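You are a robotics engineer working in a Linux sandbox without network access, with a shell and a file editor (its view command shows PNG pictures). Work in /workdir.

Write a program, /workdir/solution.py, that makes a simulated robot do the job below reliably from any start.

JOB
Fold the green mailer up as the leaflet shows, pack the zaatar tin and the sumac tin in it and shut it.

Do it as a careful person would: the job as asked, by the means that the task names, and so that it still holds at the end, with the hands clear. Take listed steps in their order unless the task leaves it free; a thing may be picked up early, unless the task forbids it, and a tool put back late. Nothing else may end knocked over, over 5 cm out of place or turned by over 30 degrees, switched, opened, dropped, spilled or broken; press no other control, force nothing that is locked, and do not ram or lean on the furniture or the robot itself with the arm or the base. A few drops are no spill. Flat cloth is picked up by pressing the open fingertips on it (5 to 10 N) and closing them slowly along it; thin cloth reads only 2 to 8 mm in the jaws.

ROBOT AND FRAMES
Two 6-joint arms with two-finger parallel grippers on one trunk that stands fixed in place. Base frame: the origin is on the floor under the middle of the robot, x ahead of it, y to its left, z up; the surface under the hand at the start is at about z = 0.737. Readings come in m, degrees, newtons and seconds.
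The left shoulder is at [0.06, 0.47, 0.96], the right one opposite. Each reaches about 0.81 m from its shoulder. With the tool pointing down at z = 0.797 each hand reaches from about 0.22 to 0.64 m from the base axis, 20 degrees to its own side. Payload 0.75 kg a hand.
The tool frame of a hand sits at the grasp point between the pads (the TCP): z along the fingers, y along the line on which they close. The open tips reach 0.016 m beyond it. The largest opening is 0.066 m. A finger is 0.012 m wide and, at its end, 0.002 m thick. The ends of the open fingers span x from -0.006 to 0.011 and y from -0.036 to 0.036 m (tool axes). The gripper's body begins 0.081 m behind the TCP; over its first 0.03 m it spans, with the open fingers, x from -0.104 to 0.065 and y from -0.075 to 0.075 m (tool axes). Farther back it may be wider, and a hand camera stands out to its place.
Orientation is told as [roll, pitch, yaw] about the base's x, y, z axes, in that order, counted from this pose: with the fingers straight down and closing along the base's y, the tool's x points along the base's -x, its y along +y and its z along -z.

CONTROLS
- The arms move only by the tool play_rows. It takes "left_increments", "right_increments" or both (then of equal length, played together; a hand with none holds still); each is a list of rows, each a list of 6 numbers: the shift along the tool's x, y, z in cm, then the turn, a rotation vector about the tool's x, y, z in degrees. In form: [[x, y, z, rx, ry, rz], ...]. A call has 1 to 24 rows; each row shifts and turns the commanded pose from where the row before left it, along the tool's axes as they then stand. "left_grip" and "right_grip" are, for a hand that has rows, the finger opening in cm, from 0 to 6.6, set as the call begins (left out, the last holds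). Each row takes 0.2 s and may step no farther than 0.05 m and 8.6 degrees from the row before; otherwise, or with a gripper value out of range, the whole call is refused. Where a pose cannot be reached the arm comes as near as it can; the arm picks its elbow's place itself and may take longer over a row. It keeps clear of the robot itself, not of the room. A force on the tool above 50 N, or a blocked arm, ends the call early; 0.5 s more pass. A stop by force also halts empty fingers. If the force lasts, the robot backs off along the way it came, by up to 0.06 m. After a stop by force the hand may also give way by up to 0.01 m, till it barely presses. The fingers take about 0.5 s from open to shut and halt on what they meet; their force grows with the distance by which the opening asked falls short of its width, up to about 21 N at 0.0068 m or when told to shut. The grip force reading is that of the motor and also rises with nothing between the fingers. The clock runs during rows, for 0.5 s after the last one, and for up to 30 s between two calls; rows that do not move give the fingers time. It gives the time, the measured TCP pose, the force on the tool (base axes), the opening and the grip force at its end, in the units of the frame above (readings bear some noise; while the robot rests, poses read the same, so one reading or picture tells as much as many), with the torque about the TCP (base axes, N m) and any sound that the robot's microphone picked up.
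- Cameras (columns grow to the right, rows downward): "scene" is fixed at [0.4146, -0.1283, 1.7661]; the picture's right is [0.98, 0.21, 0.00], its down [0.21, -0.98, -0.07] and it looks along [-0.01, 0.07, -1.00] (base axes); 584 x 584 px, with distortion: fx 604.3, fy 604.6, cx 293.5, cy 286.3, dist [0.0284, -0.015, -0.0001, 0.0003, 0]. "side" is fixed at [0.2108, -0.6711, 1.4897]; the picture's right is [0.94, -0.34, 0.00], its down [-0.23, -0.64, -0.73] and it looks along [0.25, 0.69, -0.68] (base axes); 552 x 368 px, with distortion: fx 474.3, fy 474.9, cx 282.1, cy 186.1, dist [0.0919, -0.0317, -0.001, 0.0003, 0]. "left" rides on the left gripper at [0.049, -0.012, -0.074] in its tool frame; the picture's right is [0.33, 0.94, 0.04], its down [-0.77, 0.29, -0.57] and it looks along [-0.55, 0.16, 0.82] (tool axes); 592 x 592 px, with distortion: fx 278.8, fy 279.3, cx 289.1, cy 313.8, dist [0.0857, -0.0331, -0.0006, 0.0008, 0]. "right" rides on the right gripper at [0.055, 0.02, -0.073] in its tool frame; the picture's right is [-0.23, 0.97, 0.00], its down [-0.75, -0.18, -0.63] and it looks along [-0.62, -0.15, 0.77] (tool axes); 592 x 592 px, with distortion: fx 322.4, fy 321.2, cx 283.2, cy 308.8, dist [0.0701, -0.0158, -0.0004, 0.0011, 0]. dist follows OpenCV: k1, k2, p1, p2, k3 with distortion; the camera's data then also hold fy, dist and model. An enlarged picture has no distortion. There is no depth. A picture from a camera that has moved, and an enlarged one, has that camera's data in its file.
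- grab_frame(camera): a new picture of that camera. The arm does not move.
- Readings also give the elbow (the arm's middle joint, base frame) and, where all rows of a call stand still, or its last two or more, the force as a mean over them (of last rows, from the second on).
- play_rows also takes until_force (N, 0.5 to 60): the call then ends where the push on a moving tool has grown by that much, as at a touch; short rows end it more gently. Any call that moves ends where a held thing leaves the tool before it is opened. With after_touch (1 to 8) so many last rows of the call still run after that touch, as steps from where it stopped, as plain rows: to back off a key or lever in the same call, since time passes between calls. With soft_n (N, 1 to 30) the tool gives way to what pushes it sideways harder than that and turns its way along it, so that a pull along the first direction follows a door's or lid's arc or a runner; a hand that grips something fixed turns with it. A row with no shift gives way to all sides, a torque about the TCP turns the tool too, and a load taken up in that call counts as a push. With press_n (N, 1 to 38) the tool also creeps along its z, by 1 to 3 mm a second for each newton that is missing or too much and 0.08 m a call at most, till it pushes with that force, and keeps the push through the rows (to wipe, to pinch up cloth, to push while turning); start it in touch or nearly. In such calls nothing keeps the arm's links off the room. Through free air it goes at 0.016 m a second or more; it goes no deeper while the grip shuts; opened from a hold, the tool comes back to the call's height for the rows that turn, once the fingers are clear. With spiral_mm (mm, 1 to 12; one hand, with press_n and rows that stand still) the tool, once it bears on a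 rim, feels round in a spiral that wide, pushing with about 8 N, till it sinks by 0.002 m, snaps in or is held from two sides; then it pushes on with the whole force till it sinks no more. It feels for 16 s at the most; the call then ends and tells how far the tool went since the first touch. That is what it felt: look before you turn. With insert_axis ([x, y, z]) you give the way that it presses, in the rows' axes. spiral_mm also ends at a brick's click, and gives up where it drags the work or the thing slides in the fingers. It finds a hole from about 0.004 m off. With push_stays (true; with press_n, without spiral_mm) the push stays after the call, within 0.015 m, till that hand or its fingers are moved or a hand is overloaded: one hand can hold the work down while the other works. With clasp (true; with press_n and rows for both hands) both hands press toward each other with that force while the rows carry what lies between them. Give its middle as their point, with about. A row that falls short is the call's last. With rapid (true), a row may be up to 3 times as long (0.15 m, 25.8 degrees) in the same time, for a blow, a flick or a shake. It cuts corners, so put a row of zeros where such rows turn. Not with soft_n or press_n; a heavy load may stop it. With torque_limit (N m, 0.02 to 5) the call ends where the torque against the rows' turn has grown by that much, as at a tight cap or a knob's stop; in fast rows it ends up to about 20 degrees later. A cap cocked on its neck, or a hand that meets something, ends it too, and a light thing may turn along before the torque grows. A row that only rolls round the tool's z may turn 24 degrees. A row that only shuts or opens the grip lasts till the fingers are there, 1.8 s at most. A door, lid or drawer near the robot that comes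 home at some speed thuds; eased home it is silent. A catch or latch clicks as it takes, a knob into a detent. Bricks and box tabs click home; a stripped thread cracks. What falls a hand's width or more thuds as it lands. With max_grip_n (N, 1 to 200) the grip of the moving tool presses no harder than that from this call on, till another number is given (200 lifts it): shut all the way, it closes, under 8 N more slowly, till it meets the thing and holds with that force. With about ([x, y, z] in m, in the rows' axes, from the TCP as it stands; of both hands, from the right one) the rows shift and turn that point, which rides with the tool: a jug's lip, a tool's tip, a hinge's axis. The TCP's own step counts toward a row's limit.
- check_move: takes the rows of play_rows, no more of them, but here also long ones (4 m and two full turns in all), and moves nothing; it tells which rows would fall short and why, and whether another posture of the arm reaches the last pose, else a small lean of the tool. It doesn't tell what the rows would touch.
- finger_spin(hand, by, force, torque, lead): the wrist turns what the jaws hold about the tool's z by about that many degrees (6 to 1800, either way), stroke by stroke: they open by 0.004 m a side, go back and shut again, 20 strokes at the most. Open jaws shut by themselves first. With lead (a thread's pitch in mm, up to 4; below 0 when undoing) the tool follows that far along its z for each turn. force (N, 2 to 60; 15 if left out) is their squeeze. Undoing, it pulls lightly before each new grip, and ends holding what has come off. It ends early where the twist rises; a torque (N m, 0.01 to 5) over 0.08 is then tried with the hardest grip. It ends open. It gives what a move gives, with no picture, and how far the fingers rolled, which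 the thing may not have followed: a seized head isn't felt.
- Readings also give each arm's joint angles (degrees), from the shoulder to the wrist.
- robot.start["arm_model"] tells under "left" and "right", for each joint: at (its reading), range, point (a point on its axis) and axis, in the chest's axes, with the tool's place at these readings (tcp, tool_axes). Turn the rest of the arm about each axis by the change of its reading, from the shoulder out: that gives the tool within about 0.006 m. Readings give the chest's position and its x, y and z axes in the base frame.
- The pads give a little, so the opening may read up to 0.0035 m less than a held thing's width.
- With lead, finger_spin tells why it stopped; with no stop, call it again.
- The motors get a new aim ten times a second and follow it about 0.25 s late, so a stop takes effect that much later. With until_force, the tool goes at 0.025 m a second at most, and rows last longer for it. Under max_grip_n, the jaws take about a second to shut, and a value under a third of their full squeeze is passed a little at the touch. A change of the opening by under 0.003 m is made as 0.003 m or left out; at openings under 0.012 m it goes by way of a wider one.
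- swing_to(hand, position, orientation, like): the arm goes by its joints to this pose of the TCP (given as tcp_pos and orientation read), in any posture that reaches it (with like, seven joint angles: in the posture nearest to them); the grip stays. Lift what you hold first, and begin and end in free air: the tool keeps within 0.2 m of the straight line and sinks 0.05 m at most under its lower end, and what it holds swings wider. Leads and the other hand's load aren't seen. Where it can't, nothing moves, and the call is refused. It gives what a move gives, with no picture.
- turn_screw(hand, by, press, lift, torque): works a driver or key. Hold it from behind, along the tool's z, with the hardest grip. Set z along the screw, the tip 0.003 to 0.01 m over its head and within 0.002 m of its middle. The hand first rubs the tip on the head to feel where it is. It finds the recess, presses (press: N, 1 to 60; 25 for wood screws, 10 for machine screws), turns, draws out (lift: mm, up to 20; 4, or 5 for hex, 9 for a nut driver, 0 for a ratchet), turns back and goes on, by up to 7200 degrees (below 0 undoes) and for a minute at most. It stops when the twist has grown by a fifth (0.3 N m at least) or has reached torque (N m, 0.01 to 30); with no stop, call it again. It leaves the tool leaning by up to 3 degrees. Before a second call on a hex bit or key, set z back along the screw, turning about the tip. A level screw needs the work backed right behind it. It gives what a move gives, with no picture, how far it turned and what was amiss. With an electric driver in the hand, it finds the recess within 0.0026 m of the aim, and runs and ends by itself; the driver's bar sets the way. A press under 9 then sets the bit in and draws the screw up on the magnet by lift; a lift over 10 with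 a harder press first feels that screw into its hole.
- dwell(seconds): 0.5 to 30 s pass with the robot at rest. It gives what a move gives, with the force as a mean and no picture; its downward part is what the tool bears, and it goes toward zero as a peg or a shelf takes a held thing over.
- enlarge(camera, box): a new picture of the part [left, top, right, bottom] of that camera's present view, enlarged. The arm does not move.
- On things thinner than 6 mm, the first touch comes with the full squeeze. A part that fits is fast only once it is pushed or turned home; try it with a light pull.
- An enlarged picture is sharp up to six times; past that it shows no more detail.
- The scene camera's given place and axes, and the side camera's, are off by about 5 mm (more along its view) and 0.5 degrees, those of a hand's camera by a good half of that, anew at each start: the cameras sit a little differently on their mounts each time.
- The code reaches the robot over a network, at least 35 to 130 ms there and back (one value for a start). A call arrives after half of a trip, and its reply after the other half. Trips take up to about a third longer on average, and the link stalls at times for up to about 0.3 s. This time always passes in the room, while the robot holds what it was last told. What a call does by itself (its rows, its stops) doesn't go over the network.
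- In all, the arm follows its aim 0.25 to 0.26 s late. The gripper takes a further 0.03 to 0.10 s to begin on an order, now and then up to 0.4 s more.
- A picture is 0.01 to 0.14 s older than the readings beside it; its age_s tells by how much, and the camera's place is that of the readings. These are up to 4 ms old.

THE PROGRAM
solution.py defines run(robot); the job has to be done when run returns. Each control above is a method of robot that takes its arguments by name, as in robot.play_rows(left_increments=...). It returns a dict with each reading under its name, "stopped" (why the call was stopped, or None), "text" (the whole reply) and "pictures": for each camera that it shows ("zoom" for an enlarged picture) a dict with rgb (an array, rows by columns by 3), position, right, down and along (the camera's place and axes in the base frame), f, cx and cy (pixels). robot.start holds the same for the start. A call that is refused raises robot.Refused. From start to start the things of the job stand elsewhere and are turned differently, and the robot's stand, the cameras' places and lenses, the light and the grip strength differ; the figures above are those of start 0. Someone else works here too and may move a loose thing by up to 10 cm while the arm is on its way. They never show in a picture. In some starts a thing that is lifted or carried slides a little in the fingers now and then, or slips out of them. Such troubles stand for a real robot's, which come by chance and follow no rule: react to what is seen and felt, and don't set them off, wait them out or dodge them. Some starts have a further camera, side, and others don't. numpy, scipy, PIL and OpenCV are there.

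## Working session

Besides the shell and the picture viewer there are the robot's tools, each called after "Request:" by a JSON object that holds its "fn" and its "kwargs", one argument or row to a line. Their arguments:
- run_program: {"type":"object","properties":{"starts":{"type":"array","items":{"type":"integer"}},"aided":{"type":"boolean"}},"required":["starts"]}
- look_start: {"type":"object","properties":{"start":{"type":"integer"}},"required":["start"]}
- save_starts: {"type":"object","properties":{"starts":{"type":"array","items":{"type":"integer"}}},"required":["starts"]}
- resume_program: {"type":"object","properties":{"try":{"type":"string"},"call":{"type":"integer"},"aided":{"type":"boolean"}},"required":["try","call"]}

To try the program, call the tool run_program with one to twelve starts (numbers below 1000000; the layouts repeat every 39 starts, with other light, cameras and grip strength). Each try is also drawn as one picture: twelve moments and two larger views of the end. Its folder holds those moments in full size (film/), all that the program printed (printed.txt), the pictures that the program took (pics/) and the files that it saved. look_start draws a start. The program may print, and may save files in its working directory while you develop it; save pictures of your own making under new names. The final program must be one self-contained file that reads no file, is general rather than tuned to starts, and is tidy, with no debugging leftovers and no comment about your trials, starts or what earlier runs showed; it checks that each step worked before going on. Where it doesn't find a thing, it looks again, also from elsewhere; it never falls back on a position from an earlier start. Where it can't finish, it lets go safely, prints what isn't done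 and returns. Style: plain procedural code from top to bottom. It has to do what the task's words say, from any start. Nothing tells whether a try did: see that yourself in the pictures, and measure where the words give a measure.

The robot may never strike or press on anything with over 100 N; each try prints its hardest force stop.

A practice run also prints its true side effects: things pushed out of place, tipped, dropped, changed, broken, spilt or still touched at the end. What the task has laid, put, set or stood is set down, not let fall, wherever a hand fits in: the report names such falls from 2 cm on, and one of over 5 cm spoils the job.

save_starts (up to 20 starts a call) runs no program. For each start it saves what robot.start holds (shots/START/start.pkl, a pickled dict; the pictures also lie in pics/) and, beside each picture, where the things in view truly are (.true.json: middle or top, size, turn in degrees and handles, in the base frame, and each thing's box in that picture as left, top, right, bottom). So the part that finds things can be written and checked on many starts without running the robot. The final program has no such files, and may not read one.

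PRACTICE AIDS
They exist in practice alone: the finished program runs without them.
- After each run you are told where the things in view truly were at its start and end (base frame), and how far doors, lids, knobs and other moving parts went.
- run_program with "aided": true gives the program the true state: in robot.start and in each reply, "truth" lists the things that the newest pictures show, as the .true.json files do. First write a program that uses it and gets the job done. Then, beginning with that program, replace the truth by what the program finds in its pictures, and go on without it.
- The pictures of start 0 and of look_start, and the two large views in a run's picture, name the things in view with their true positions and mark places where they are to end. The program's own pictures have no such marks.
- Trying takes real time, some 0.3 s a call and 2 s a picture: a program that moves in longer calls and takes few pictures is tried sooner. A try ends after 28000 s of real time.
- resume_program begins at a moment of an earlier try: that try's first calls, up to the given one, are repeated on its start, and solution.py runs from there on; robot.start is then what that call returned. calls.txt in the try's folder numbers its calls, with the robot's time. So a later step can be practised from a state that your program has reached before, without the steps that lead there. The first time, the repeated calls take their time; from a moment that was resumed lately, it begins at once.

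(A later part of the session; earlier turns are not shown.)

View /workdir/tmp/m.png

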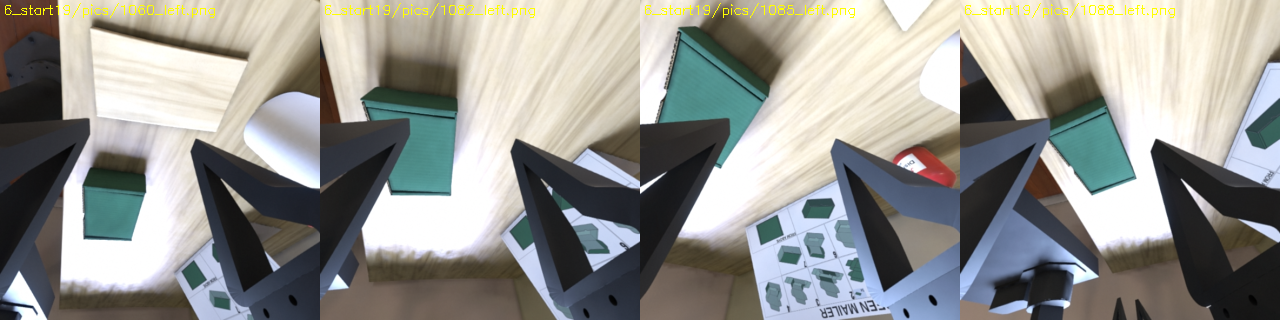

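```bash
cd /workdir && wc -l src/*.py && cat src/a_arm.py
```

```text
  324 src/a_arm.py
   61 src/b_box.py
  366 src/c_eye.py
  195 src/d_job.py
  111 src/dev.py
   57 src/dry.py
  249 src/e_fold.py
  172 src/f_shut.py
   27 src/fake.py
  223 src/g_main.py
    4 src/x.py
 1789 total
"""Folds the green mailer, packs the two tins in it and shuts it.

Lengths are in mm, angles in degrees, forces in N. A hand is named by its side: +1 left, -1 right.
A hand's pose has the tool's axes and lies between the fingertips. Poses of the work are given in
the mailer's frame: origin in the middle of its bottom, x toward the lid, y to the left, z up.
"""
import re

import cv2
import numpy as np
from scipy.ndimage import map_coordinates
from scipy.optimize import least_squares
from scipy.spatial.transform import Rotation

S = {}  # all that is known of the robot and the work


class Failed(Exception):
    """A step could not be done."""


def check(holds, trouble):
    if not holds:
        raise Failed(trouble)


# ---------------------------------------------------------------- geometry

def cos(angle):
    return np.cos(np.radians(angle))


def sin(angle):
    return np.sin(np.radians(angle))


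def rot(axes, angles):
    return Rotation.from_euler(axes, angles, degrees=True).as_matrix()


def pose(point=(0, 0, 0), axes=np.eye(3)):
    T = np.eye(4)
    T[:3, :3], T[:3, 3] = axes, point
    return T


def twist(x):
    """The pose made of a shift x[:3] and a rotation vector x[3:]."""
    return pose(x[:3], Rotation.from_rotvec(x[3:6], degrees=True).as_matrix())


def difference(A, B):
    """The twist that leads from A to B, in the axes of A."""
    D = np.linalg.inv(A) @ B
    return np.r_[D[:3, 3], Rotation.from_matrix(D[:3, :3]).as_rotvec(degrees=True)]


def apply(T, points):
    return np.asarray(points) @ T[:3, :3].T + T[:3, 3]


def shifted(T, x=0, y=0, z=0):
    return pose((x, y, z)) @ T


def back_off(T, distance):
    return T @ pose((0, 0, -distance))


def mirrored(T, side):
    """A pose laid out for the left side, taken to the given side."""
    M = np.diag([1.0, side, 1, 1])
    return M @ T @ M


def heading(T):
    return np.degrees(np.arctan2(T[1, 0], T[0, 0]))


# ---------------------------------------------------------------- the arms

HAND = {1: "left", -1: "right"}
DOWN = np.diag([-1.0, 1, -1])
TIP = pose((2.5, 0, 16))
UPPER_ARM, FOREARM, WRIST = np.array([59.55, 0, 300]), 300, 199.7
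JOINT_LOW = np.array([-174, -103, 3, -174, 8, -174])
JOINT_HIGH = np.array([174, 69.5, 177, 174, 125, 174])
STIFFNESS = np.array([1.5, 5.9, 5.5, 0.3, 1.7, 0.25])  # N m per degree
HULL = [(x, y * g, z) for x, y, z in ((-35, 75, -86), (30, 75, -86), (66, 32, -76), (-107, 25, -100)) for g in HAND]
FRICTION = np.array([0.14, 0.18, 0.42, 0.1, 0.2, 0.11])  # degrees by which a joint trails


def shoulder(side):
    return np.array([60.0, 470 * side, 960])


def forward(side, q):
    """The hand's pose (base frame) at the joint angles q."""
    waist = rot("z", q[0])
    forearm = waist @ rot("y", q[1] + q[2] - 90)
    R = forearm @ rot("XYX", q[3:]) @ rot("y", 90)
    elbow = shoulder(side) + waist @ rot("y", q[1]) @ UPPER_ARM
    return pose(elbow + forearm[:, 0] * FOREARM + R[:, 2] * WRIST, R) @ TIP


def inverse(side, T):
    """The joint angles for a pose of the hand (base frame)."""
    w = apply(T @ np.linalg.inv(TIP), (0, 0, -WRIST)) - shoulder(side)
    out, far, upper = np.hypot(w[0], w[1]), np.linalg.norm(w), np.linalg.norm(UPPER_ARM)
    rise = np.arctan2(w[2], out) + np.arccos(np.clip((upper**2 + far**2 - FOREARM**2) / (2 * upper * far), -1, 1))
    waist = np.degrees(np.arctan2(w[1], w[0]))
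    lift = 90 - np.degrees(rise + np.arctan2(UPPER_ARM[0], UPPER_ARM[2]))
    dip = np.degrees(np.arctan2(upper * np.sin(rise) - w[2], out - upper * np.cos(rise)))
    wrist = Rotation.from_matrix(rot("ZY", [waist, dip]).T @ T[:3, :3] @ rot("y", -90))
    return np.r_[waist, lift, dip + 90 - lift, wrist.as_euler("XYX", degrees=True)]


def body_room(T):
    """How far the gripper's body keeps off the trunk, allowing for a push that lowers it."""
    return (apply(T, HULL)[:, ::2] - (188, 852)).max(1).min()


def in_reach(side, T):
    q = inverse(side, T)
    return abs(forward(side, q) - T).max() < 0.1 and min(*(q - JOINT_LOW), *(JOINT_HIGH - q), body_room(T)) > 0


def reachable(side, T):
    """The pose itself (base frame), or else the least leaning of it that the arm reaches."""
    def leaning(x):
        return T @ twist(np.r_[0, 0, 0, x])

    def excess(x):
        q = inverse(side, leaning(x))
        stretch = np.linalg.norm(apply(leaning(x) @ np.linalg.inv(TIP), (0, 0, -WRIST)) - shoulder(side)) - 598
        limits = np.r_[q - JOINT_HIGH, JOINT_LOW - q, stretch, -body_room(leaning(x))]
        return np.r_[x / 30, np.maximum(limits + 0.5, 0)]

    x = np.zeros(3) if in_reach(side, T) else least_squares(excess, np.zeros(3), diff_step=1e-3).x
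    if np.linalg.norm(x) > 25 or not in_reach(side, leaning(x)):
        raise Failed(f"the {HAND[side]} arm does not reach")
    return leaning(x)


def between(side, A, B, part):
    """A pose on the straight way from A to B (base frame), on which the wrist never winds past its ends."""
    q = (1 - part) * inverse(side, A) + part * inverse(side, B)
    return pose((1 - part) * A[:3, 3] + part * B[:3, 3], forward(side, q)[:3, :3])


def lead(side, q, moving, force):
    """By how much the soft joints must be led to stand at q and push with that force at the tips."""
    waist = rot("z", q[0])
    forearm = waist @ rot("YX", [q[1] + q[2] - 90, q[3]])
    along = (forearm @ rot("y", q[4]))[:, 0]
    elbow = shoulder(side) + waist @ rot("y", q[1]) @ UPPER_ARM
    wrist = elbow + forearm[:, 0] * FOREARM
    axes = np.array([waist[:, 2], waist[:, 1], waist[:, 1], forearm[:, 0], forearm[:, 1], along])
    pivots = np.array([shoulder(side), shoulder(side), elbow, wrist, wrist, wrist])

    def torques(point, push):
        return (np.cross(point - pivots, push) * axes).sum(1) / 1000

    weight = (torques(0.3 * shoulder(side) + 0.7 * elbow, (0, 0, 7.85)) * [0, 1, 0, 0, 0, 0]
              + torques((elbow + wrist) / 2, (0, 0, 7.35)) + torques(wrist + along * 100, (0, 0, 7.35)))
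    sag = weight * [0, 0.15, 0.25, 0, 0, 0] + [0, 0, 0, 0, 0.2, 0]
    drag = moving * (FRICTION + abs(weight) * [0, 0.085, 0, 0, 0, 0])
    return sag + drag + torques(forward(side, q)[:3, 3], force) / STIFFNESS


def read_pose(side):
    reply, name = S["reply"], HAND[side]
    return pose(np.array(reply[name + "_tcp_pos"]) * 1000, rot("xyz", reply[name + "_orientation"]) @ DOWN) @ TIP


def joints(side):
    """The true joint angles: the readings with their calibrated offsets."""
    return inverse(side, read_pose(side)) + S["offsets"][side]


def here(side):
    """Where the hand is, in the mailer's frame."""
    return np.linalg.inv(S["box"]) @ forward(side, joints(side))


def aimed(side):
    """Where the hand was last sent, in the mailer's frame."""
    return np.linalg.inv(S["box"]) @ S["aim"][side]


def opening(side):
    return S["reply"][HAND[side] + "_grip_width"] * 1000


def swing(side, T):
    """Takes the arm by its joints to a pose (base frame), which also makes its command known."""
    tcp = T @ np.linalg.inv(TIP)
    angles = Rotation.from_matrix(T[:3, :3] @ DOWN).as_euler("xyz", degrees=True)
    S["reply"] = S["robot"].swing_to(hand=HAND[side], position=(tcp[:3, 3] / 1000).tolist(), orientation=angles.tolist())
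    S["command"][side] = S["aim"][side] = T
    S["force"][side] = np.zeros(3)


def play(commands, grip, **options):
    """Sends lists of commanded poses (base frame) as rows, after checking that none falls short."""
    while any(commands.values()):
        rows = {}
        for side, poses in commands.items():
            chain = np.array([S["command"][side]] + poses[:24]) @ np.linalg.inv(TIP)
            rows[HAND[side] + "_increments"] = [(difference(A, B) * [0.1, 0.1, 0.1, 1, 1, 1]).tolist()
                                                for A, B in zip(chain, chain[1:])]
        verdict = S["robot"].check_move(**rows)["text"]
        if "short" in verdict:
            raise Failed(verdict)
        grips = {HAND[side] + "_grip": float(width) / 10 for side, width in grip.items()}
        S["reply"] = S["robot"].play_rows(**rows, **grips, **options)
        stopped = S["reply"]["stopped"]
        if not stopped:
            S["command"].update({side: poses[:24][-1] for side, poses in commands.items()})
            commands = {side: poses[24:] for side, poses in commands.items()}
            continue
        standing, S["command"] = S["command"], {side: read_pose(side) for side in HAND}
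        show('STOP', HAND)  # DEV
        if "left the tool" not in stopped:
            for side in HAND:
                S["aim"][side], S["force"][side] = forward(side, joints(side)), np.zeros(3)
            raise Failed(stopped)
        # Card that springs away from between the fingers also ends a call: take it up where it ended.
        done = int(re.search(r"\d+", stopped).group()) - 1
        count = max(map(len, commands.values()))
        commands = {side: commands.get(side, [standing[side]] * count)[done:] for side in HAND}


def move(paths, step=25, grip=None, force=None, rest=1, **options):
    """Moves the hands through poses {side: pose or list}, at most step mm a row.

    force {side: vector or list} is what the tips are to push with at those poses.
    """
    paths = {side: [reachable(side, S["box"] @ T) for T in np.reshape(path, (-1, 4, 4))] for side, path in paths.items()}
    count = max(map(len, paths.values()))
    pushes = {side: np.broadcast_to((force or {}).get(side, 0.0), (count, 3)) @ S["box"][:3, :3].T for side in paths}
    before = {side: joints(side) for side in paths}
    commands = {side: [] for side in paths}
    aim, push = dict(S["aim"]), dict(S["force"])
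    for i in range(count):
        ways = {side: difference(aim[side], paths[side][i]) for side in paths}
        rows = max(max(np.linalg.norm(way[:3]) / step, np.linalg.norm(way[3:]) / min(6, step),
                       np.linalg.norm(pushes[side][i] - push[side]) / 8) for side, way in ways.items())
        rows = max(1, int(np.ceil(rows)))
        for side in paths:
            for part in np.arange(1, rows + 1) / rows:
                q = inverse(side, reachable(side, between(side, aim[side], paths[side][i], part)))
                change, before[side] = q - before[side], q
                S["moving"][side] = np.where(abs(change) > 0.03, np.sign(change), S["moving"][side])
                ahead = lead(side, q, S["moving"][side], push[side] + (pushes[side][i] - push[side]) * part)
                commands[side].append(forward(side, q + ahead - S["offsets"][side]))
            aim[side], push[side] = paths[side][i], pushes[side][i]
    chain = {side: [S["command"][side]] for side in paths}
    for targets in zip(*commands.values()):
        ways = [difference(chain[side][-1], T) for side, T in zip(paths, targets)]
        rows = 1 + int(max(max(np.linalg.norm(way[:3]) / 48, np.linalg.norm(way[3:]) / 8.4) for way in ways))
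        for side, way in zip(paths, ways):
            chain[side] += [chain[side][-1] @ twist(way * (j + 1) / rows) for j in range(rows)]
    play({side: poses[1:] + poses[-1:] * rest for side, poses in chain.items()}, grip or {}, **options)
    S["aim"], S["force"] = aim, push


def tool(point, lean=0, toward=0, spin=0):
    """Tips at point, the hand leaning toward that azimuth; at spin 0 the fingers close along y."""
    return pose(point, rot("ZYZ", [toward, lean, spin - toward]) @ DOWN)


def touch_down(poses, newtons):
    """Sets the fingertips {side: pose} down on what lies there. Gives the poses in which they bear.

    The joints give by about a millimetre for each newton, so the push also finds a surface that lies lower.
    """
    move(poses, force={side: (0, 0, newtons / 2) for side in poses}, rest=0)
    move({side: [T] * 5 for side, T in poses.items()},
         force={side: [(0, 0, z * newtons) for z in (0.2, -0.1, -0.4, -0.7, -1)] for side in poses})
    found = {side: pose(here(side)[:3, 3], T[:3, :3]) for side, T in poses.items()}
    move(found, force={side: (0, 0, -newtons) for side in poses}, rest=0)
    return found


def begin(robot):
    S.update(robot=robot, reply=robot.start, box=pose(), table=742, model=card_model(), angles={}, locked=[], tins={}, cameras={})
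    for key in ("offsets", "mount", "moving"):
        S[key] = {side: np.zeros(6) for side in HAND}
    S["force"] = {side: np.zeros(3) for side in HAND}
    S["command"] = {side: read_pose(side) for side in HAND}
    S["aim"] = dict(S["command"])


def slide(paths, newtons):
    """Draws what lies under the pressing fingertips along these paths, and makes up for what it trails."""
    force = {}
    for side, path in paths.items():
        way = (path[-1] - path[0])[:3, 3]
        # An arm that stretches digs in if it meets more friction than it is led for, one that pulls if it meets less.
        stretches = way @ (path[0][:3, 3] - apply(np.linalg.inv(S["box"]), shoulder(side))) > 0
        force[side] = ((0.6 if stretches else 0.3) * way / (np.linalg.norm(way) + 2) - (0, 0, 1)) * newtons
    move(paths, 10, force=force)
    if len(paths) == 1:
        move({side: shifted(path[-1], *(path[-1] - here(side))[:2, 3])}, 5, force=force)


def lift_off(sides, height):
    """Takes the push away, then lifts the hands."""
    move({side: [here(side), shifted(here(side), z=8), shifted(aimed(side), z=height)] for side in sides}, rest=0)


def work(side, path, step=25, grip=None, force=(0, 0, 0), **options):
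    """Moves one hand through poses that are laid out for the left side."""
    move({side: mirrored(np.array(path), side)}, step, None if grip is None else {side: grip},
         {side: np.array(force) * (1, side, 1)}, **options)


def hold_down(side, T, newtons=25, grip=40, height=70):
    """One hand comes down on the card at a pose laid out for the left side and stays pressing."""
    work(side, [shifted(T, z=height), shifted(T, z=15)], 35, grip, rest=0)
    touch_down({side: mirrored(T, side)}, newtons)
```

```bash
cd /workdir && cat src/b_box.py src/c_eye.py
```

```text
# ---------------------------------------------------------------- the mailer

def symmetric(half):
    return half + [(x, -y) for x, y in half[::-1]]


CARD, BOARD, TIN = 3.0, 10, 28  # thicknesses
TINS = ("zaatar", "sumac")
EAR = [(0, 3.5), (51, 3.5), (55, 7), (55, 37.5), (30.5, 51), (0, 53.5)]
WING = [(0, 2), (11.8, 5), (20.8, 12), (30.3, 23), (38.1, 36), (46.1, 52.5), (46.1, 92), (0, 108.5)]

# Each panel: its parent, its crease's place and heading in the parent's frame, and its outline in
# its own frame, in which x runs away from the crease and z points into the finished box.
PANELS = {
    "bottom": (None, (0, 0), 0, symmetric([(59, 93.2), (-59, 93.2)])),
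    "front": ("bottom", (-59, 0), 180, symmetric([(44.4, 2.8), (47.2, 7.8), (55, 11), (55, 90), (0, 90)])),
    "back": ("bottom", (59, 0), 0, symmetric([(55, 90), (0, 90)])),
    "lid": ("back", (55, 0), 0, symmetric([(115, 82.3), (0, 82.3)])),
    "tuck": ("lid", (115, 0), 0,
             symmetric([(49.3, 55.6), (47.6, 64), (42.9, 71.2), (35.7, 75.9), (27.3, 77.6), (0, 77.6)])),
}
for g in HAND:
    PANELS["outer", g] = ("bottom", (0, 93.2 * g), 90 * g, symmetric([(55.1, 60.5), (0, 60.5)]))
    PANELS["top", g] = (("outer", g), (55.1, 0), 0, symmetric([(6.9, 56.2), (0, 56.5)]))
    PANELS["inner", g] = (("top", g), (6.9, 0), 0, symmetric([(53.1, 53.5), (0, 56.2)]))
    PANELS["front ear", g] = ("front", (0, -90 * g), -90 * g, [(x, y * g) for x, y in EAR][::g])
    PANELS["back ear", g] = ("back", (0, 90 * g), 90 * g, [(x, -y * g) for x, y in EAR][::-g])
    PANELS["wing", g] = ("lid", (0, 82.2 * g), 90 * g, [(x, -y * g) for x, y in WING][::-g])
SIDE_WALL = [("outer", 1), ("top", 1), ("inner", 1)]


def panels(angles):
    """The frames of all panels in the mailer's frame, with the creases at these angles."""
    frames = {None: np.eye(4)}
    for name, (parent, (x, y), turn, _) in PANELS.items():
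        c, s, C, Z = cos(turn), sin(turn), cos(angles.get(name, 0)), sin(angles.get(name, 0))
        frames[name] = frames[parent] @ [[c * C, -s, -c * Z, x], [s * C, c, -s * Z, y], [Z, 0, C, 0], [0, 0, 0, 1]]
    return frames


def crease(name, angles):
    """The frame of a panel as it would lie unfolded."""
    return panel(name, {**angles, name: 0})


def panel(name, angles):
    return panels(angles)[name]


def pad(hinge, angle, point, rise, slant, gap, flip=1, turn=0):
    """The hand with the end of its outer pad at a point of a panel that stands at angle about hinge.

    The hand itself stands at the angle rise about the hinge, slants along it and is turned about the
    upright. The fingers are gap apart; flip is the direction along the hinge in which the camera sits.
    """
    z = -np.array([cos(rise) * cos(slant), sin(slant), sin(rise) * cos(slant)])
    y = -flip * np.array([-sin(rise), 0, cos(rise)])
    axes = rot("z", turn) @ np.c_[np.cross(y, z), y, z]
    return hinge @ pose(rot("y", -angle) @ point, axes) @ pose((0, -flip * gap / 2, 0))


# ---------------------------------------------------------------- seeing

def stated_pose(picture):
    U, _, V = np.linalg.svd(np.c_[picture["right"], picture["down"], picture["along"]])
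    return pose(np.array(picture["position"]) * 1000, U @ V)


def project(picture, points, camera=None):
    """Pixels of points in the base frame."""
    camera = picture["pose"] if camera is None else camera
    seen = (np.asarray(points) - camera[:3, 3]) @ camera[:3, :3]
    return seen[..., :2] / np.maximum(seen[..., 2:], 1) * picture["f"] + (picture["cx"], picture["cy"])


def prepared(picture, camera):
    """The picture with its camera's pose, smoothed and freed of distortion."""
    f, cx, cy = picture["f"], picture["cx"], picture["cy"]
    lens, ideal = (np.array([[f, 0, cx], [0, fy, cy], [0, 0, 1]]) for fy in (picture.get("fy", f), f))
    maps = cv2.initUndistortRectifyMap(lens, np.array(picture.get("dist", [0.0] * 5)), None, ideal,
                                       picture["rgb"].shape[1::-1], cv2.CV_32F)
    smooth = cv2.GaussianBlur(picture["rgb"].astype(np.float32), (0, 0), 0.7)
    return dict(picture, pose=camera, smooth=cv2.remap(smooth, *maps, cv2.INTER_LINEAR, borderValue=[np.nan] * 3))


def hand_picture(side):
    picture = S["robot"].grab_frame(camera=HAND[side])["pictures"][HAND[side]]
    picture.update(side=side, bracket=np.linalg.inv(read_pose(side)) @ stated_pose(picture))
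    picture = prepared(picture, forward(side, joints(side)) @ picture["bracket"] @ twist(S["mount"][side]))
    picture["card"], picture["free"] = card_evidence(picture)
    return picture


def room_picture(name="scene", around=None):
    """A picture of a fixed camera, enlarged to the points around (base frame) if these are given."""
    if around is None:
        picture = S["cameras"][name] = S["robot"].grab_frame(camera=name)["pictures"][name]
    else:
        whole = S["cameras"][name]
        pixels = np.clip(project(whole, around, stated_pose(whole)), 0, whole["rgb"].shape[1::-1])
        box = [int(v) for v in (*pixels.min(0), *pixels.max(0))]
        picture = S["robot"].enlarge(camera=name, box=box)["pictures"]["zoom"]
    return prepared(picture, S["mount"].get(name, pose()) @ stated_pose(picture))


def colours(picture, pixels):
    """The colours at these pixels; NaN outside the picture."""
    where = [pixels[..., 1], pixels[..., 0]]
    return np.stack([map_coordinates(picture["smooth"][..., i], where, order=1, cval=np.nan) for i in range(3)], -1)


def greenness(rgb):
    return (rgb[..., 1] - rgb[..., 0]) / (rgb[..., 1] + rgb[..., 0] + 20)


def top_view(picture, height, xs, ys):
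    """The picture laid on a level plane: rows follow xs, columns ys (base frame)."""
    x, y = np.meshgrid(xs, ys, indexing="ij")
    return colours(picture, project(picture, np.stack([x, y, np.full(x.shape, height)], -1)))


def corners(name, angles):
    outline = np.array(PANELS[name][3])
    return apply(panel(name, angles), np.c_[outline, np.zeros(len(outline))])


def rim_points(name, spacing=4):
    """Points along a panel's edges and the edges' directions there, in the panel's frame."""
    outline = np.array([(x, y, 0) for x, y in PANELS[name][3]])
    points, directions = [], []
    for a, b in zip(outline, np.roll(outline, -1, 0)):
        count = int(np.linalg.norm(b - a) / spacing)
        points += [a + (b - a) * (i + 0.5) / count for i in range(count)]
        directions += [(b - a) / np.linalg.norm(b - a)] * count
    return np.array(points), np.array(directions)


def match_outline(picture, camera, box, angles, radius):
    """Seeks the mailer's outline within radius pixels of where the model has it.

    Gives the model's points (mailer's frame), the pixels found for them and the outline's normals there.
    """
    mask = np.zeros(picture["rgb"].shape[:2], np.uint8)
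    points, normals = [], []
    for name in PANELS:
        rim, directions = rim_points(name)
        T = panel(name, angles)
        faces = [apply(T, rim + (0, 0, z)) for z in (-CARD / 2, CARD / 2)]
        low, high = (project(picture, apply(box, face), camera) for face in faces)
        middle, ahead, inward = (project(picture, apply(box @ T, rim + d), camera)
                                 for d in (0, directions, np.cross((0, 0, 1), directions)))
        normal = (ahead - middle)[:, ::-1] * (1, -1)
        normal *= (np.sign(((middle - inward) * normal).sum(1)) / (np.linalg.norm(normal, axis=1) + 1e-9))[:, None]
        points.append(np.where(((high - low) * normal).sum(1)[:, None] > 0, faces[1], faces[0]))
        normals.append(normal)
        cv2.fillPoly(mask, [np.clip(middle, -3000, 3000).round().astype(np.int32)], 1)
    points, normals = np.vstack(points), np.vstack(normals)
    pixels = project(picture, apply(box, points), camera)
    free = sum(map_coordinates(mask, (pixels + normals * d).T[::-1], order=0, cval=1) for d in (2, 5, 9)) == 0
    points, normals, pixels = points[free], normals[free], pixels[free]

    steps = np.arange(-radius - 5, radius + 5.1, 0.5)
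    rgb = colours(picture, pixels[:, None] + normals[:, None] * steps[:, None])
    red, green = rgb[..., 0], greenness(rgb)
    plausible = (green[:, :-20] > 0.07) & (green[:, 16:-4] < green[:, :-20] - 0.06) & (green[:, 16:-4] < 0.06)
    rise = np.nan_to_num(np.where(plausible, red[:, 12:-8] - red[:, 8:-12], 0))
    near_peak = abs(np.arange(rise.shape[1]) - rise.argmax(1)[:, None]) <= 4
    weight = np.maximum(rise - 0.5 * rise.max(1)[:, None], 0) * near_peak
    found = pixels + normals * (weight @ steps[10:-10] / (weight.sum(1) + 1e-9))[:, None]
    good = rise.max(1) > 6
    return points[good], found[good], normals[good]


def fit_camera(picture, box, radii):
    """The camera's pose that fits the flat blank, the information matrix of that fit and its good points."""
    camera = picture["pose"]
    for radius in radii:
        points, found, normals = match_outline(picture, camera, box, {}, radius)
        points = apply(box, points)

        def misses(x):
            return np.r_[((project(picture, points, camera @ twist(x)) - found) * normals).sum(1), x * radius / 100]

        fit = least_squares(misses, np.zeros(6), loss="cauchy", f_scale=max(0.5, radius / 5), max_nfev=15)
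        camera = camera @ twist(fit.x)
    return camera, fit.jac.T @ fit.jac, (abs(fit.fun) < 1).sum()


def level(x):
    return pose(x[:3], rot("z", x[3]))


def fit_box(pictures, box, angles, radii=(16, 8, 4, 3)):
    """The mailer's place on the table that fits these pictures, and the number of good points."""
    for radius in radii:
        matches = [(picture, *match_outline(picture, picture["pose"], box, angles, radius)) for picture in pictures]

        def misses(x):
            T = box @ level((x[0], x[1], 0, x[2]))
            return np.concatenate([((project(picture, apply(T, points)) - found) * normals).sum(1)
                                   for picture, points, found, normals in matches] + [x / 5])

        fit = least_squares(misses, np.zeros(3), loss="cauchy", f_scale=max(0.7, radius / 5))
        box = box @ level((fit.x[0], fit.x[1], 0, fit.x[2]))
    return box, (abs(fit.fun) < 1.5).sum()


def seek_blank(picture, height):
    """The best match of the flat blank's shape among the green in a picture, and its score (1 is perfect)."""
    cell, half = 5, 64
    xs, ys = np.arange(-200, 950, cell), np.arange(-900, 700, cell)
    green = np.nan_to_num(np.clip((greenness(top_view(picture, height, xs, ys)) - 0.08) / 0.05, -1, 1))
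    best = (-1, None)
    for turn in range(-90, 91, 3):
        shape = np.zeros((2 * half + 1,) * 2, np.float32)
        for name in PANELS:
            outline = (corners(name, {}) @ rot("z", turn).T)[:, 1::-1] / cell + half
            cv2.fillPoly(shape, [outline.round().astype(np.int32)], 1)
        template = 2 * shape - cv2.dilate(shape, np.ones((11, 11)))
        _, score, _, (j, i) = cv2.minMaxLoc(cv2.matchTemplate(green.astype(np.float32), template, cv2.TM_CCORR))
        if score / abs(template).sum() > best[0]:
            best = (score / abs(template).sum(), level((xs[i + half], ys[j + half], height, turn)))
    return fit_box([picture], best[1], {}, (8, 4, 3))[0], best[0]


def solve_calibration(views):
    """Finds the joints' offsets, the hand cameras' seats and the blank's place from views of the blank."""
    box = S["box"]

    def camera(view, offsets, mount):
        return forward(view["side"], view["joints"] + offsets) @ view["bracket"] @ twist(mount)

    for view in views:
        plain = camera(view, 0, np.zeros(6))
        slack = np.array([difference(plain, camera(view, d, np.zeros(6))) for d in np.eye(6) * 0.08])
        view["whiten"] = np.linalg.inv(np.linalg.cholesky(slack.T @ slack + 2 * np.linalg.inv(view["information"])))

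    def misses(x):
        placed, own = box @ level(x[24:]), {1: x[:12], -1: x[12:24]}
        return np.concatenate([view["whiten"] @ difference(placed @ view["seen"], camera(view, *own[view["side"]].reshape(2, 6)))
                               for view in views] + [x / ([1, 1, 1, 2, 2, 3, 3, 3, 3, 0.4, 0.4, 0.4] * 2 + [30] * 4)])

    fit = least_squares(misses, np.zeros(28), loss="soft_l1", f_scale=2)
    for side, own in ((1, fit.x[:12]), (-1, fit.x[12:24])):
        S["offsets"][side], S["mount"][side] = own.reshape(2, 6)
        S["aim"][side] = forward(side, joints(side))
    S["box"] = box @ level(fit.x[24:])
    return np.median(abs(fit.fun))


def ring_middle(picture, near):
    """The middle of a label's white ring close to near (base frame), or None if there is no such ring."""
    xs, ys = (near[i] + np.arange(-40, 40.1, 0.5) for i in (0, 1))
    pale = np.nan_to_num(np.log(top_view(picture, near[2], xs, ys).min(2) + 30), nan=4.5)
    slope = np.gradient(cv2.GaussianBlur(pale, (0, 0), 1))
    slope = (slope / (np.hypot(*slope) + 0.03)).astype(np.float32)
    spokes, best = np.mgrid[-60:61, -60:61].astype(np.float32) / 2, (0.3, None)
    for radius in np.arange(17, 27, 0.5):
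        ring = abs(np.hypot(*spokes) - radius) < 0.5
        fit = sum(cv2.matchTemplate(slope[k], spokes[k] * ring, cv2.TM_CCORR) for k in (0, 1))
        _, peak, _, (j, i) = cv2.minMaxLoc(fit / ring.sum() / radius)
        if peak > best[0]:
            best = (peak, np.array([xs[i + 60], ys[j + 60], near[2]]))
    return best[1]


def seek_tin(picture, name, near, reach):
    """The middle of a tin's top within reach of near (base frame), or None if it does not show."""
    cell = 2
    xs, ys = (near[i] + np.arange(-reach - 44, reach + 45, cell) for i in (0, 1))
    rgb = top_view(picture, near[2], xs, ys)
    tint = -greenness(rgb) if name == "sumac" else np.minimum(greenness(rgb), greenness(rgb[..., ::-1]) - 0.08)
    tint = np.nan_to_num(tint).astype(np.float32)
    x, y = np.mgrid[-22:23, -22:23] * cell
    out, quarter = np.hypot(x, y), (x > 0) + 2 * (y > 0)

    def means(region):
        return [cv2.filter2D(tint, -1, (region & (quarter == i)) / (region & (quarter == i)).sum()) for i in range(4)]

    score = np.min(means((out > 9) & (out < 22)), 0) - np.sort(means((out > 34) & (out < 44)), 0)[2]
    for _ in range(4):
        _, peak, _, (j, i) = cv2.minMaxLoc(score)
        middle = ring_middle(picture, (xs[i], ys[j], near[2])) if peak > (0.12 if name == "sumac" else 0.04) else None
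        if middle is not None:
            return middle
        cv2.circle(score, (j, i), 15, 0, -1)
    return None


def seek_board(picture, covered):
    """The board that lies under these points (base frame): its pose, half its length and width, and a score."""
    span = np.arange(-165, 166)
    grid = np.stack(np.meshgrid(span, span[70:-70], 0, indexing="ij"), -1)[:, :, 0]
    best = (None, None, -1)
    for turn in np.arange(-90, 90, 1.5):
        frame = level((*np.mean(covered, 0), turn))
        margins = apply(np.linalg.inv(frame), covered).max(0) + 12
        rgb = colours(picture, project(picture, apply(frame, grid)))
        rgb = np.where((greenness(rgb) < 0.06)[..., None], np.log(rgb + 20), np.nan)
        sides = []
        for axis, band, sizes in ((0, rgb[:, 65:-65], (185, 240)), (1, rgb[95:-95], (95, 126))):
            change = np.clip(np.nan_to_num(np.gradient(band, axis=axis)), -0.03, 0.03)
            edge = np.linalg.norm(change.mean(1 - axis), axis=1) / 0.052
            at = np.arange(len(edge)) - len(edge) // 2
            size = at - at[:, None]
            allowed = (size > sizes[0]) & (size < sizes[1]) & (at > margins[axis]) & (at[:, None] < -margins[axis])
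            _, sharp, _, (j, i) = cv2.minMaxLoc(np.outer(edge, edge) * allowed)
            sides.append(((at[i] + at[j]) / 2, size[i, j] / 2, sharp))
        middle, half, sharp = np.transpose(sides)
        if sharp.prod() ** 0.25 > best[2]:
            best = (frame @ pose((*middle, 0)), half, sharp.prod() ** 0.25)
    return best


def hands_mask(picture):
    """Marks where the fingers and the other hand may hide things."""
    mask = np.zeros(picture["rgb"].shape[:2], np.uint8)
    for side in HAND:
        gap = opening(side) / 2
        # Each part tapers from one section (x from, x to, y from, y to, z) to another.
        parts = [((-8, 8, g * (gap - 2), g * (gap + 4), 2), (-28, 26, g * (gap - 2), g * (gap + 24), -66)) for g in HAND]
        if side != picture["side"]:
            parts += [((-28, 26, -gap - 24, gap + 24, -60), (-38, 34, -78, 78, -88)),
                      ((-38, 34, -78, 78, -84), (-38, 34, -78, 78, -116)),
                      ((-70, 68, -34, 34, -76), (-115, 40, -34, 34, -105)),
                      ((-115, 68, -34, 34, -100), (-115, 40, -34, 34, -155)),
                      ((-40, 40, -40, 40, -110), (-40, 40, -40, 40, -250))]
        for part in parts:
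            points = [(x, y, cut[4]) for cut in np.linspace(*part, 12) for x in cut[:2] for y in cut[2:4]]
            points = apply(S["box"] @ here(side), points)
            points = points[apply(np.linalg.inv(picture["pose"]), points)[:, 2] > 8]
            if len(points):
                cv2.fillConvexPoly(mask, cv2.convexHull(project(picture, points).round().astype(np.int32)), 1)
    return mask


def card_evidence(picture):
    """How much of each pixel shows the green face of the card, and where that can be told."""
    green = greenness(picture["smooth"])
    green, free = np.nan_to_num(green), (hands_mask(picture) == 0) & np.isfinite(green)
    card, rest = np.median(np.r_[green[free & (green > 0.11)], 0.2]), np.median(np.r_[green[free & (green < 0.08)], 0])
    return np.clip(0.5 + (green - 0.5 * card - 0.3 * rest) / (0.6 * card), 0, 1).astype(np.float32), free


def card_model():
    """Points along the cut edges, with their panels and directions, and a raster of each panel."""
    frames, rasters = panels({}), np.zeros((len(PANELS), 256, 256), np.uint8)
    for raster, name in zip(rasters, PANELS):
        cv2.fillPoly(raster, [np.round(np.add(PANELS[name][3], 128)).astype(np.int32)], 1)
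    rims = []
    for i, name in enumerate(PANELS):
        for point, direction in zip(*rim_points(name, 2)):
            joined = [other for other in PANELS if name in (other, PANELS[other][0])]
            if all(abs(apply(np.linalg.inv(frames[other]) @ frames[name], point)[0]) > 0.5 for other in joined):
                rims.append((i, (*point, 1), direction))
    return *map(np.array, zip(*rims)), rasters


def drawn(picture, box, angles):
    """The green that the mailer, placed and folded so, would show in a picture: its faces, but not its cut edges."""
    owner, points, directions, rasters = S["model"]
    frames = box @ np.array([*panels(angles).values()][1:])
    covered = np.zeros(picture["rgb"].shape[:2], np.uint8)
    for T, (*_, outline) in zip(frames, PANELS.values()):
        pixels = project(picture, apply(T, [(x, y, z) for x, y in outline for z in (-1.2, 1.2)]))
        cv2.fillConvexPoly(covered, cv2.convexHull((np.clip(pixels, -3000, 3000) * 16).astype(np.int32)), 1, shift=4)

    points = (frames[owner] @ points[..., None])[:, :3, 0]
    outward = np.cross((frames[owner, :3, :3] @ directions[..., None])[..., 0], frames[owner, :3, 2])
    eye = picture["pose"][:3, 3]
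    depth = np.maximum((points - eye) @ picture["pose"][:3, 2], 60)
    area = 2 * CARD * ((eye - points) * outward).sum(1) * picture["f"] ** 2 / depth**3
    points, area = (points + outward * 0.5)[area > 0], area[area > 0]
    local = (np.vstack([eye, points]) - frames[:, None, :3, 3]) @ frames[:, :3, :3]
    part = local[:, :1, 2] / (local[:, :1, 2] - local[:, 1:, 2] + 1e-9)
    hit = np.clip(local[:, :1] + (local[:, 1:] - local[:, :1]) * part[..., None] + 128.5, 0, 255).astype(int)
    hidden = (rasters[np.arange(len(frames))[:, None], hit[..., 1], hit[..., 0]] & (part > 0) & (part < 0.985)).any(0)
    pixels, green = project(picture, points).round().astype(int), covered.astype(np.float32)
    shown = ~hidden & ((pixels >= 0) & (pixels < green.shape[::-1])).all(1)
    np.subtract.at(green, (pixels[shown, 1], pixels[shown, 0]), area[shown])
    return green


def fit_mailer(pictures, loose):
    """The mailer's place and creases that fit the pictures, and the misfit; the loose creases may stand anywhere."""
    names = list(PANELS)[1:]
    known = np.array([S["angles"].get(name, 0) for name in names])
    # The unknowns: the creases' changes, the mailer's shift and turn, and a small shift of each camera.
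    slack = [0.1 if name in S["locked"] else 25 if name in loose and name[0] != "top" else 2 for name in names]
    slack = np.r_[slack, 4, 4, 2, [0.7] * 2 * len(pictures)]
    unit = dict(zip(names, np.eye(len(slack))))

    def state(x):
        return S["box"] @ level(np.insert(x[len(names):], 2, 0)), dict(zip(names, known + x[:len(names)]))

    def misses(x, blur=2):
        (box, angles), parts = state(x), [x / slack]
        for picture, slip in zip(pictures, x[len(names) + 3:].reshape(-1, 2)):
            miss = (drawn(picture, shifted(box, *picture["pose"][:3, :2] @ slip), angles) - picture["card"]) * picture["free"]
            for _ in range(blur):
                miss = cv2.pyrDown(miss) * 2
            parts.append(miss.ravel() / 2)
        return np.concatenate(parts)

    def best(candidates, blur=2):
        return min(candidates, key=lambda x: (misses(x, blur) ** 2).sum())

    def refined(x, blur):
        slopes = np.array([misses(x + d, blur) - misses(x - d, blur) for d in np.eye(len(x))]) / 2
        step = np.linalg.solve(slopes @ slopes.T, slopes @ misses(x, blur))
        return best([x - part * step for part in (0, 0.5, 1, 2, 4)], blur)

    x = np.zeros(len(slack))
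    strides = np.eye(len(x))[len(names):len(names) + 3] * [[1], [1], [0.4]]
    for stride in (32,) * 5 + (16,) * 3:
        x = best([x, *(x + stride * strides), *(x - stride * strides)], 4)
    for blurs in ((3, 3), (3, 2, 2, 2)):
        for name in loose:
            turns, bends = np.arange(0, 112, 3), [0]
            if name[0] == "outer":
                turns, bends = turns[:32:2], [unit["inner", name[1]] * a for a in range(-60, 61, 12)]
            x = best([x] + [x + unit[name] * (a - state(x)[1][name]) + bend for a in turns for bend in bends])
        for blur in blurs:
            x = refined(x, blur)
    return *state(x), (misses(x) ** 2).sum() / len(pictures)
```

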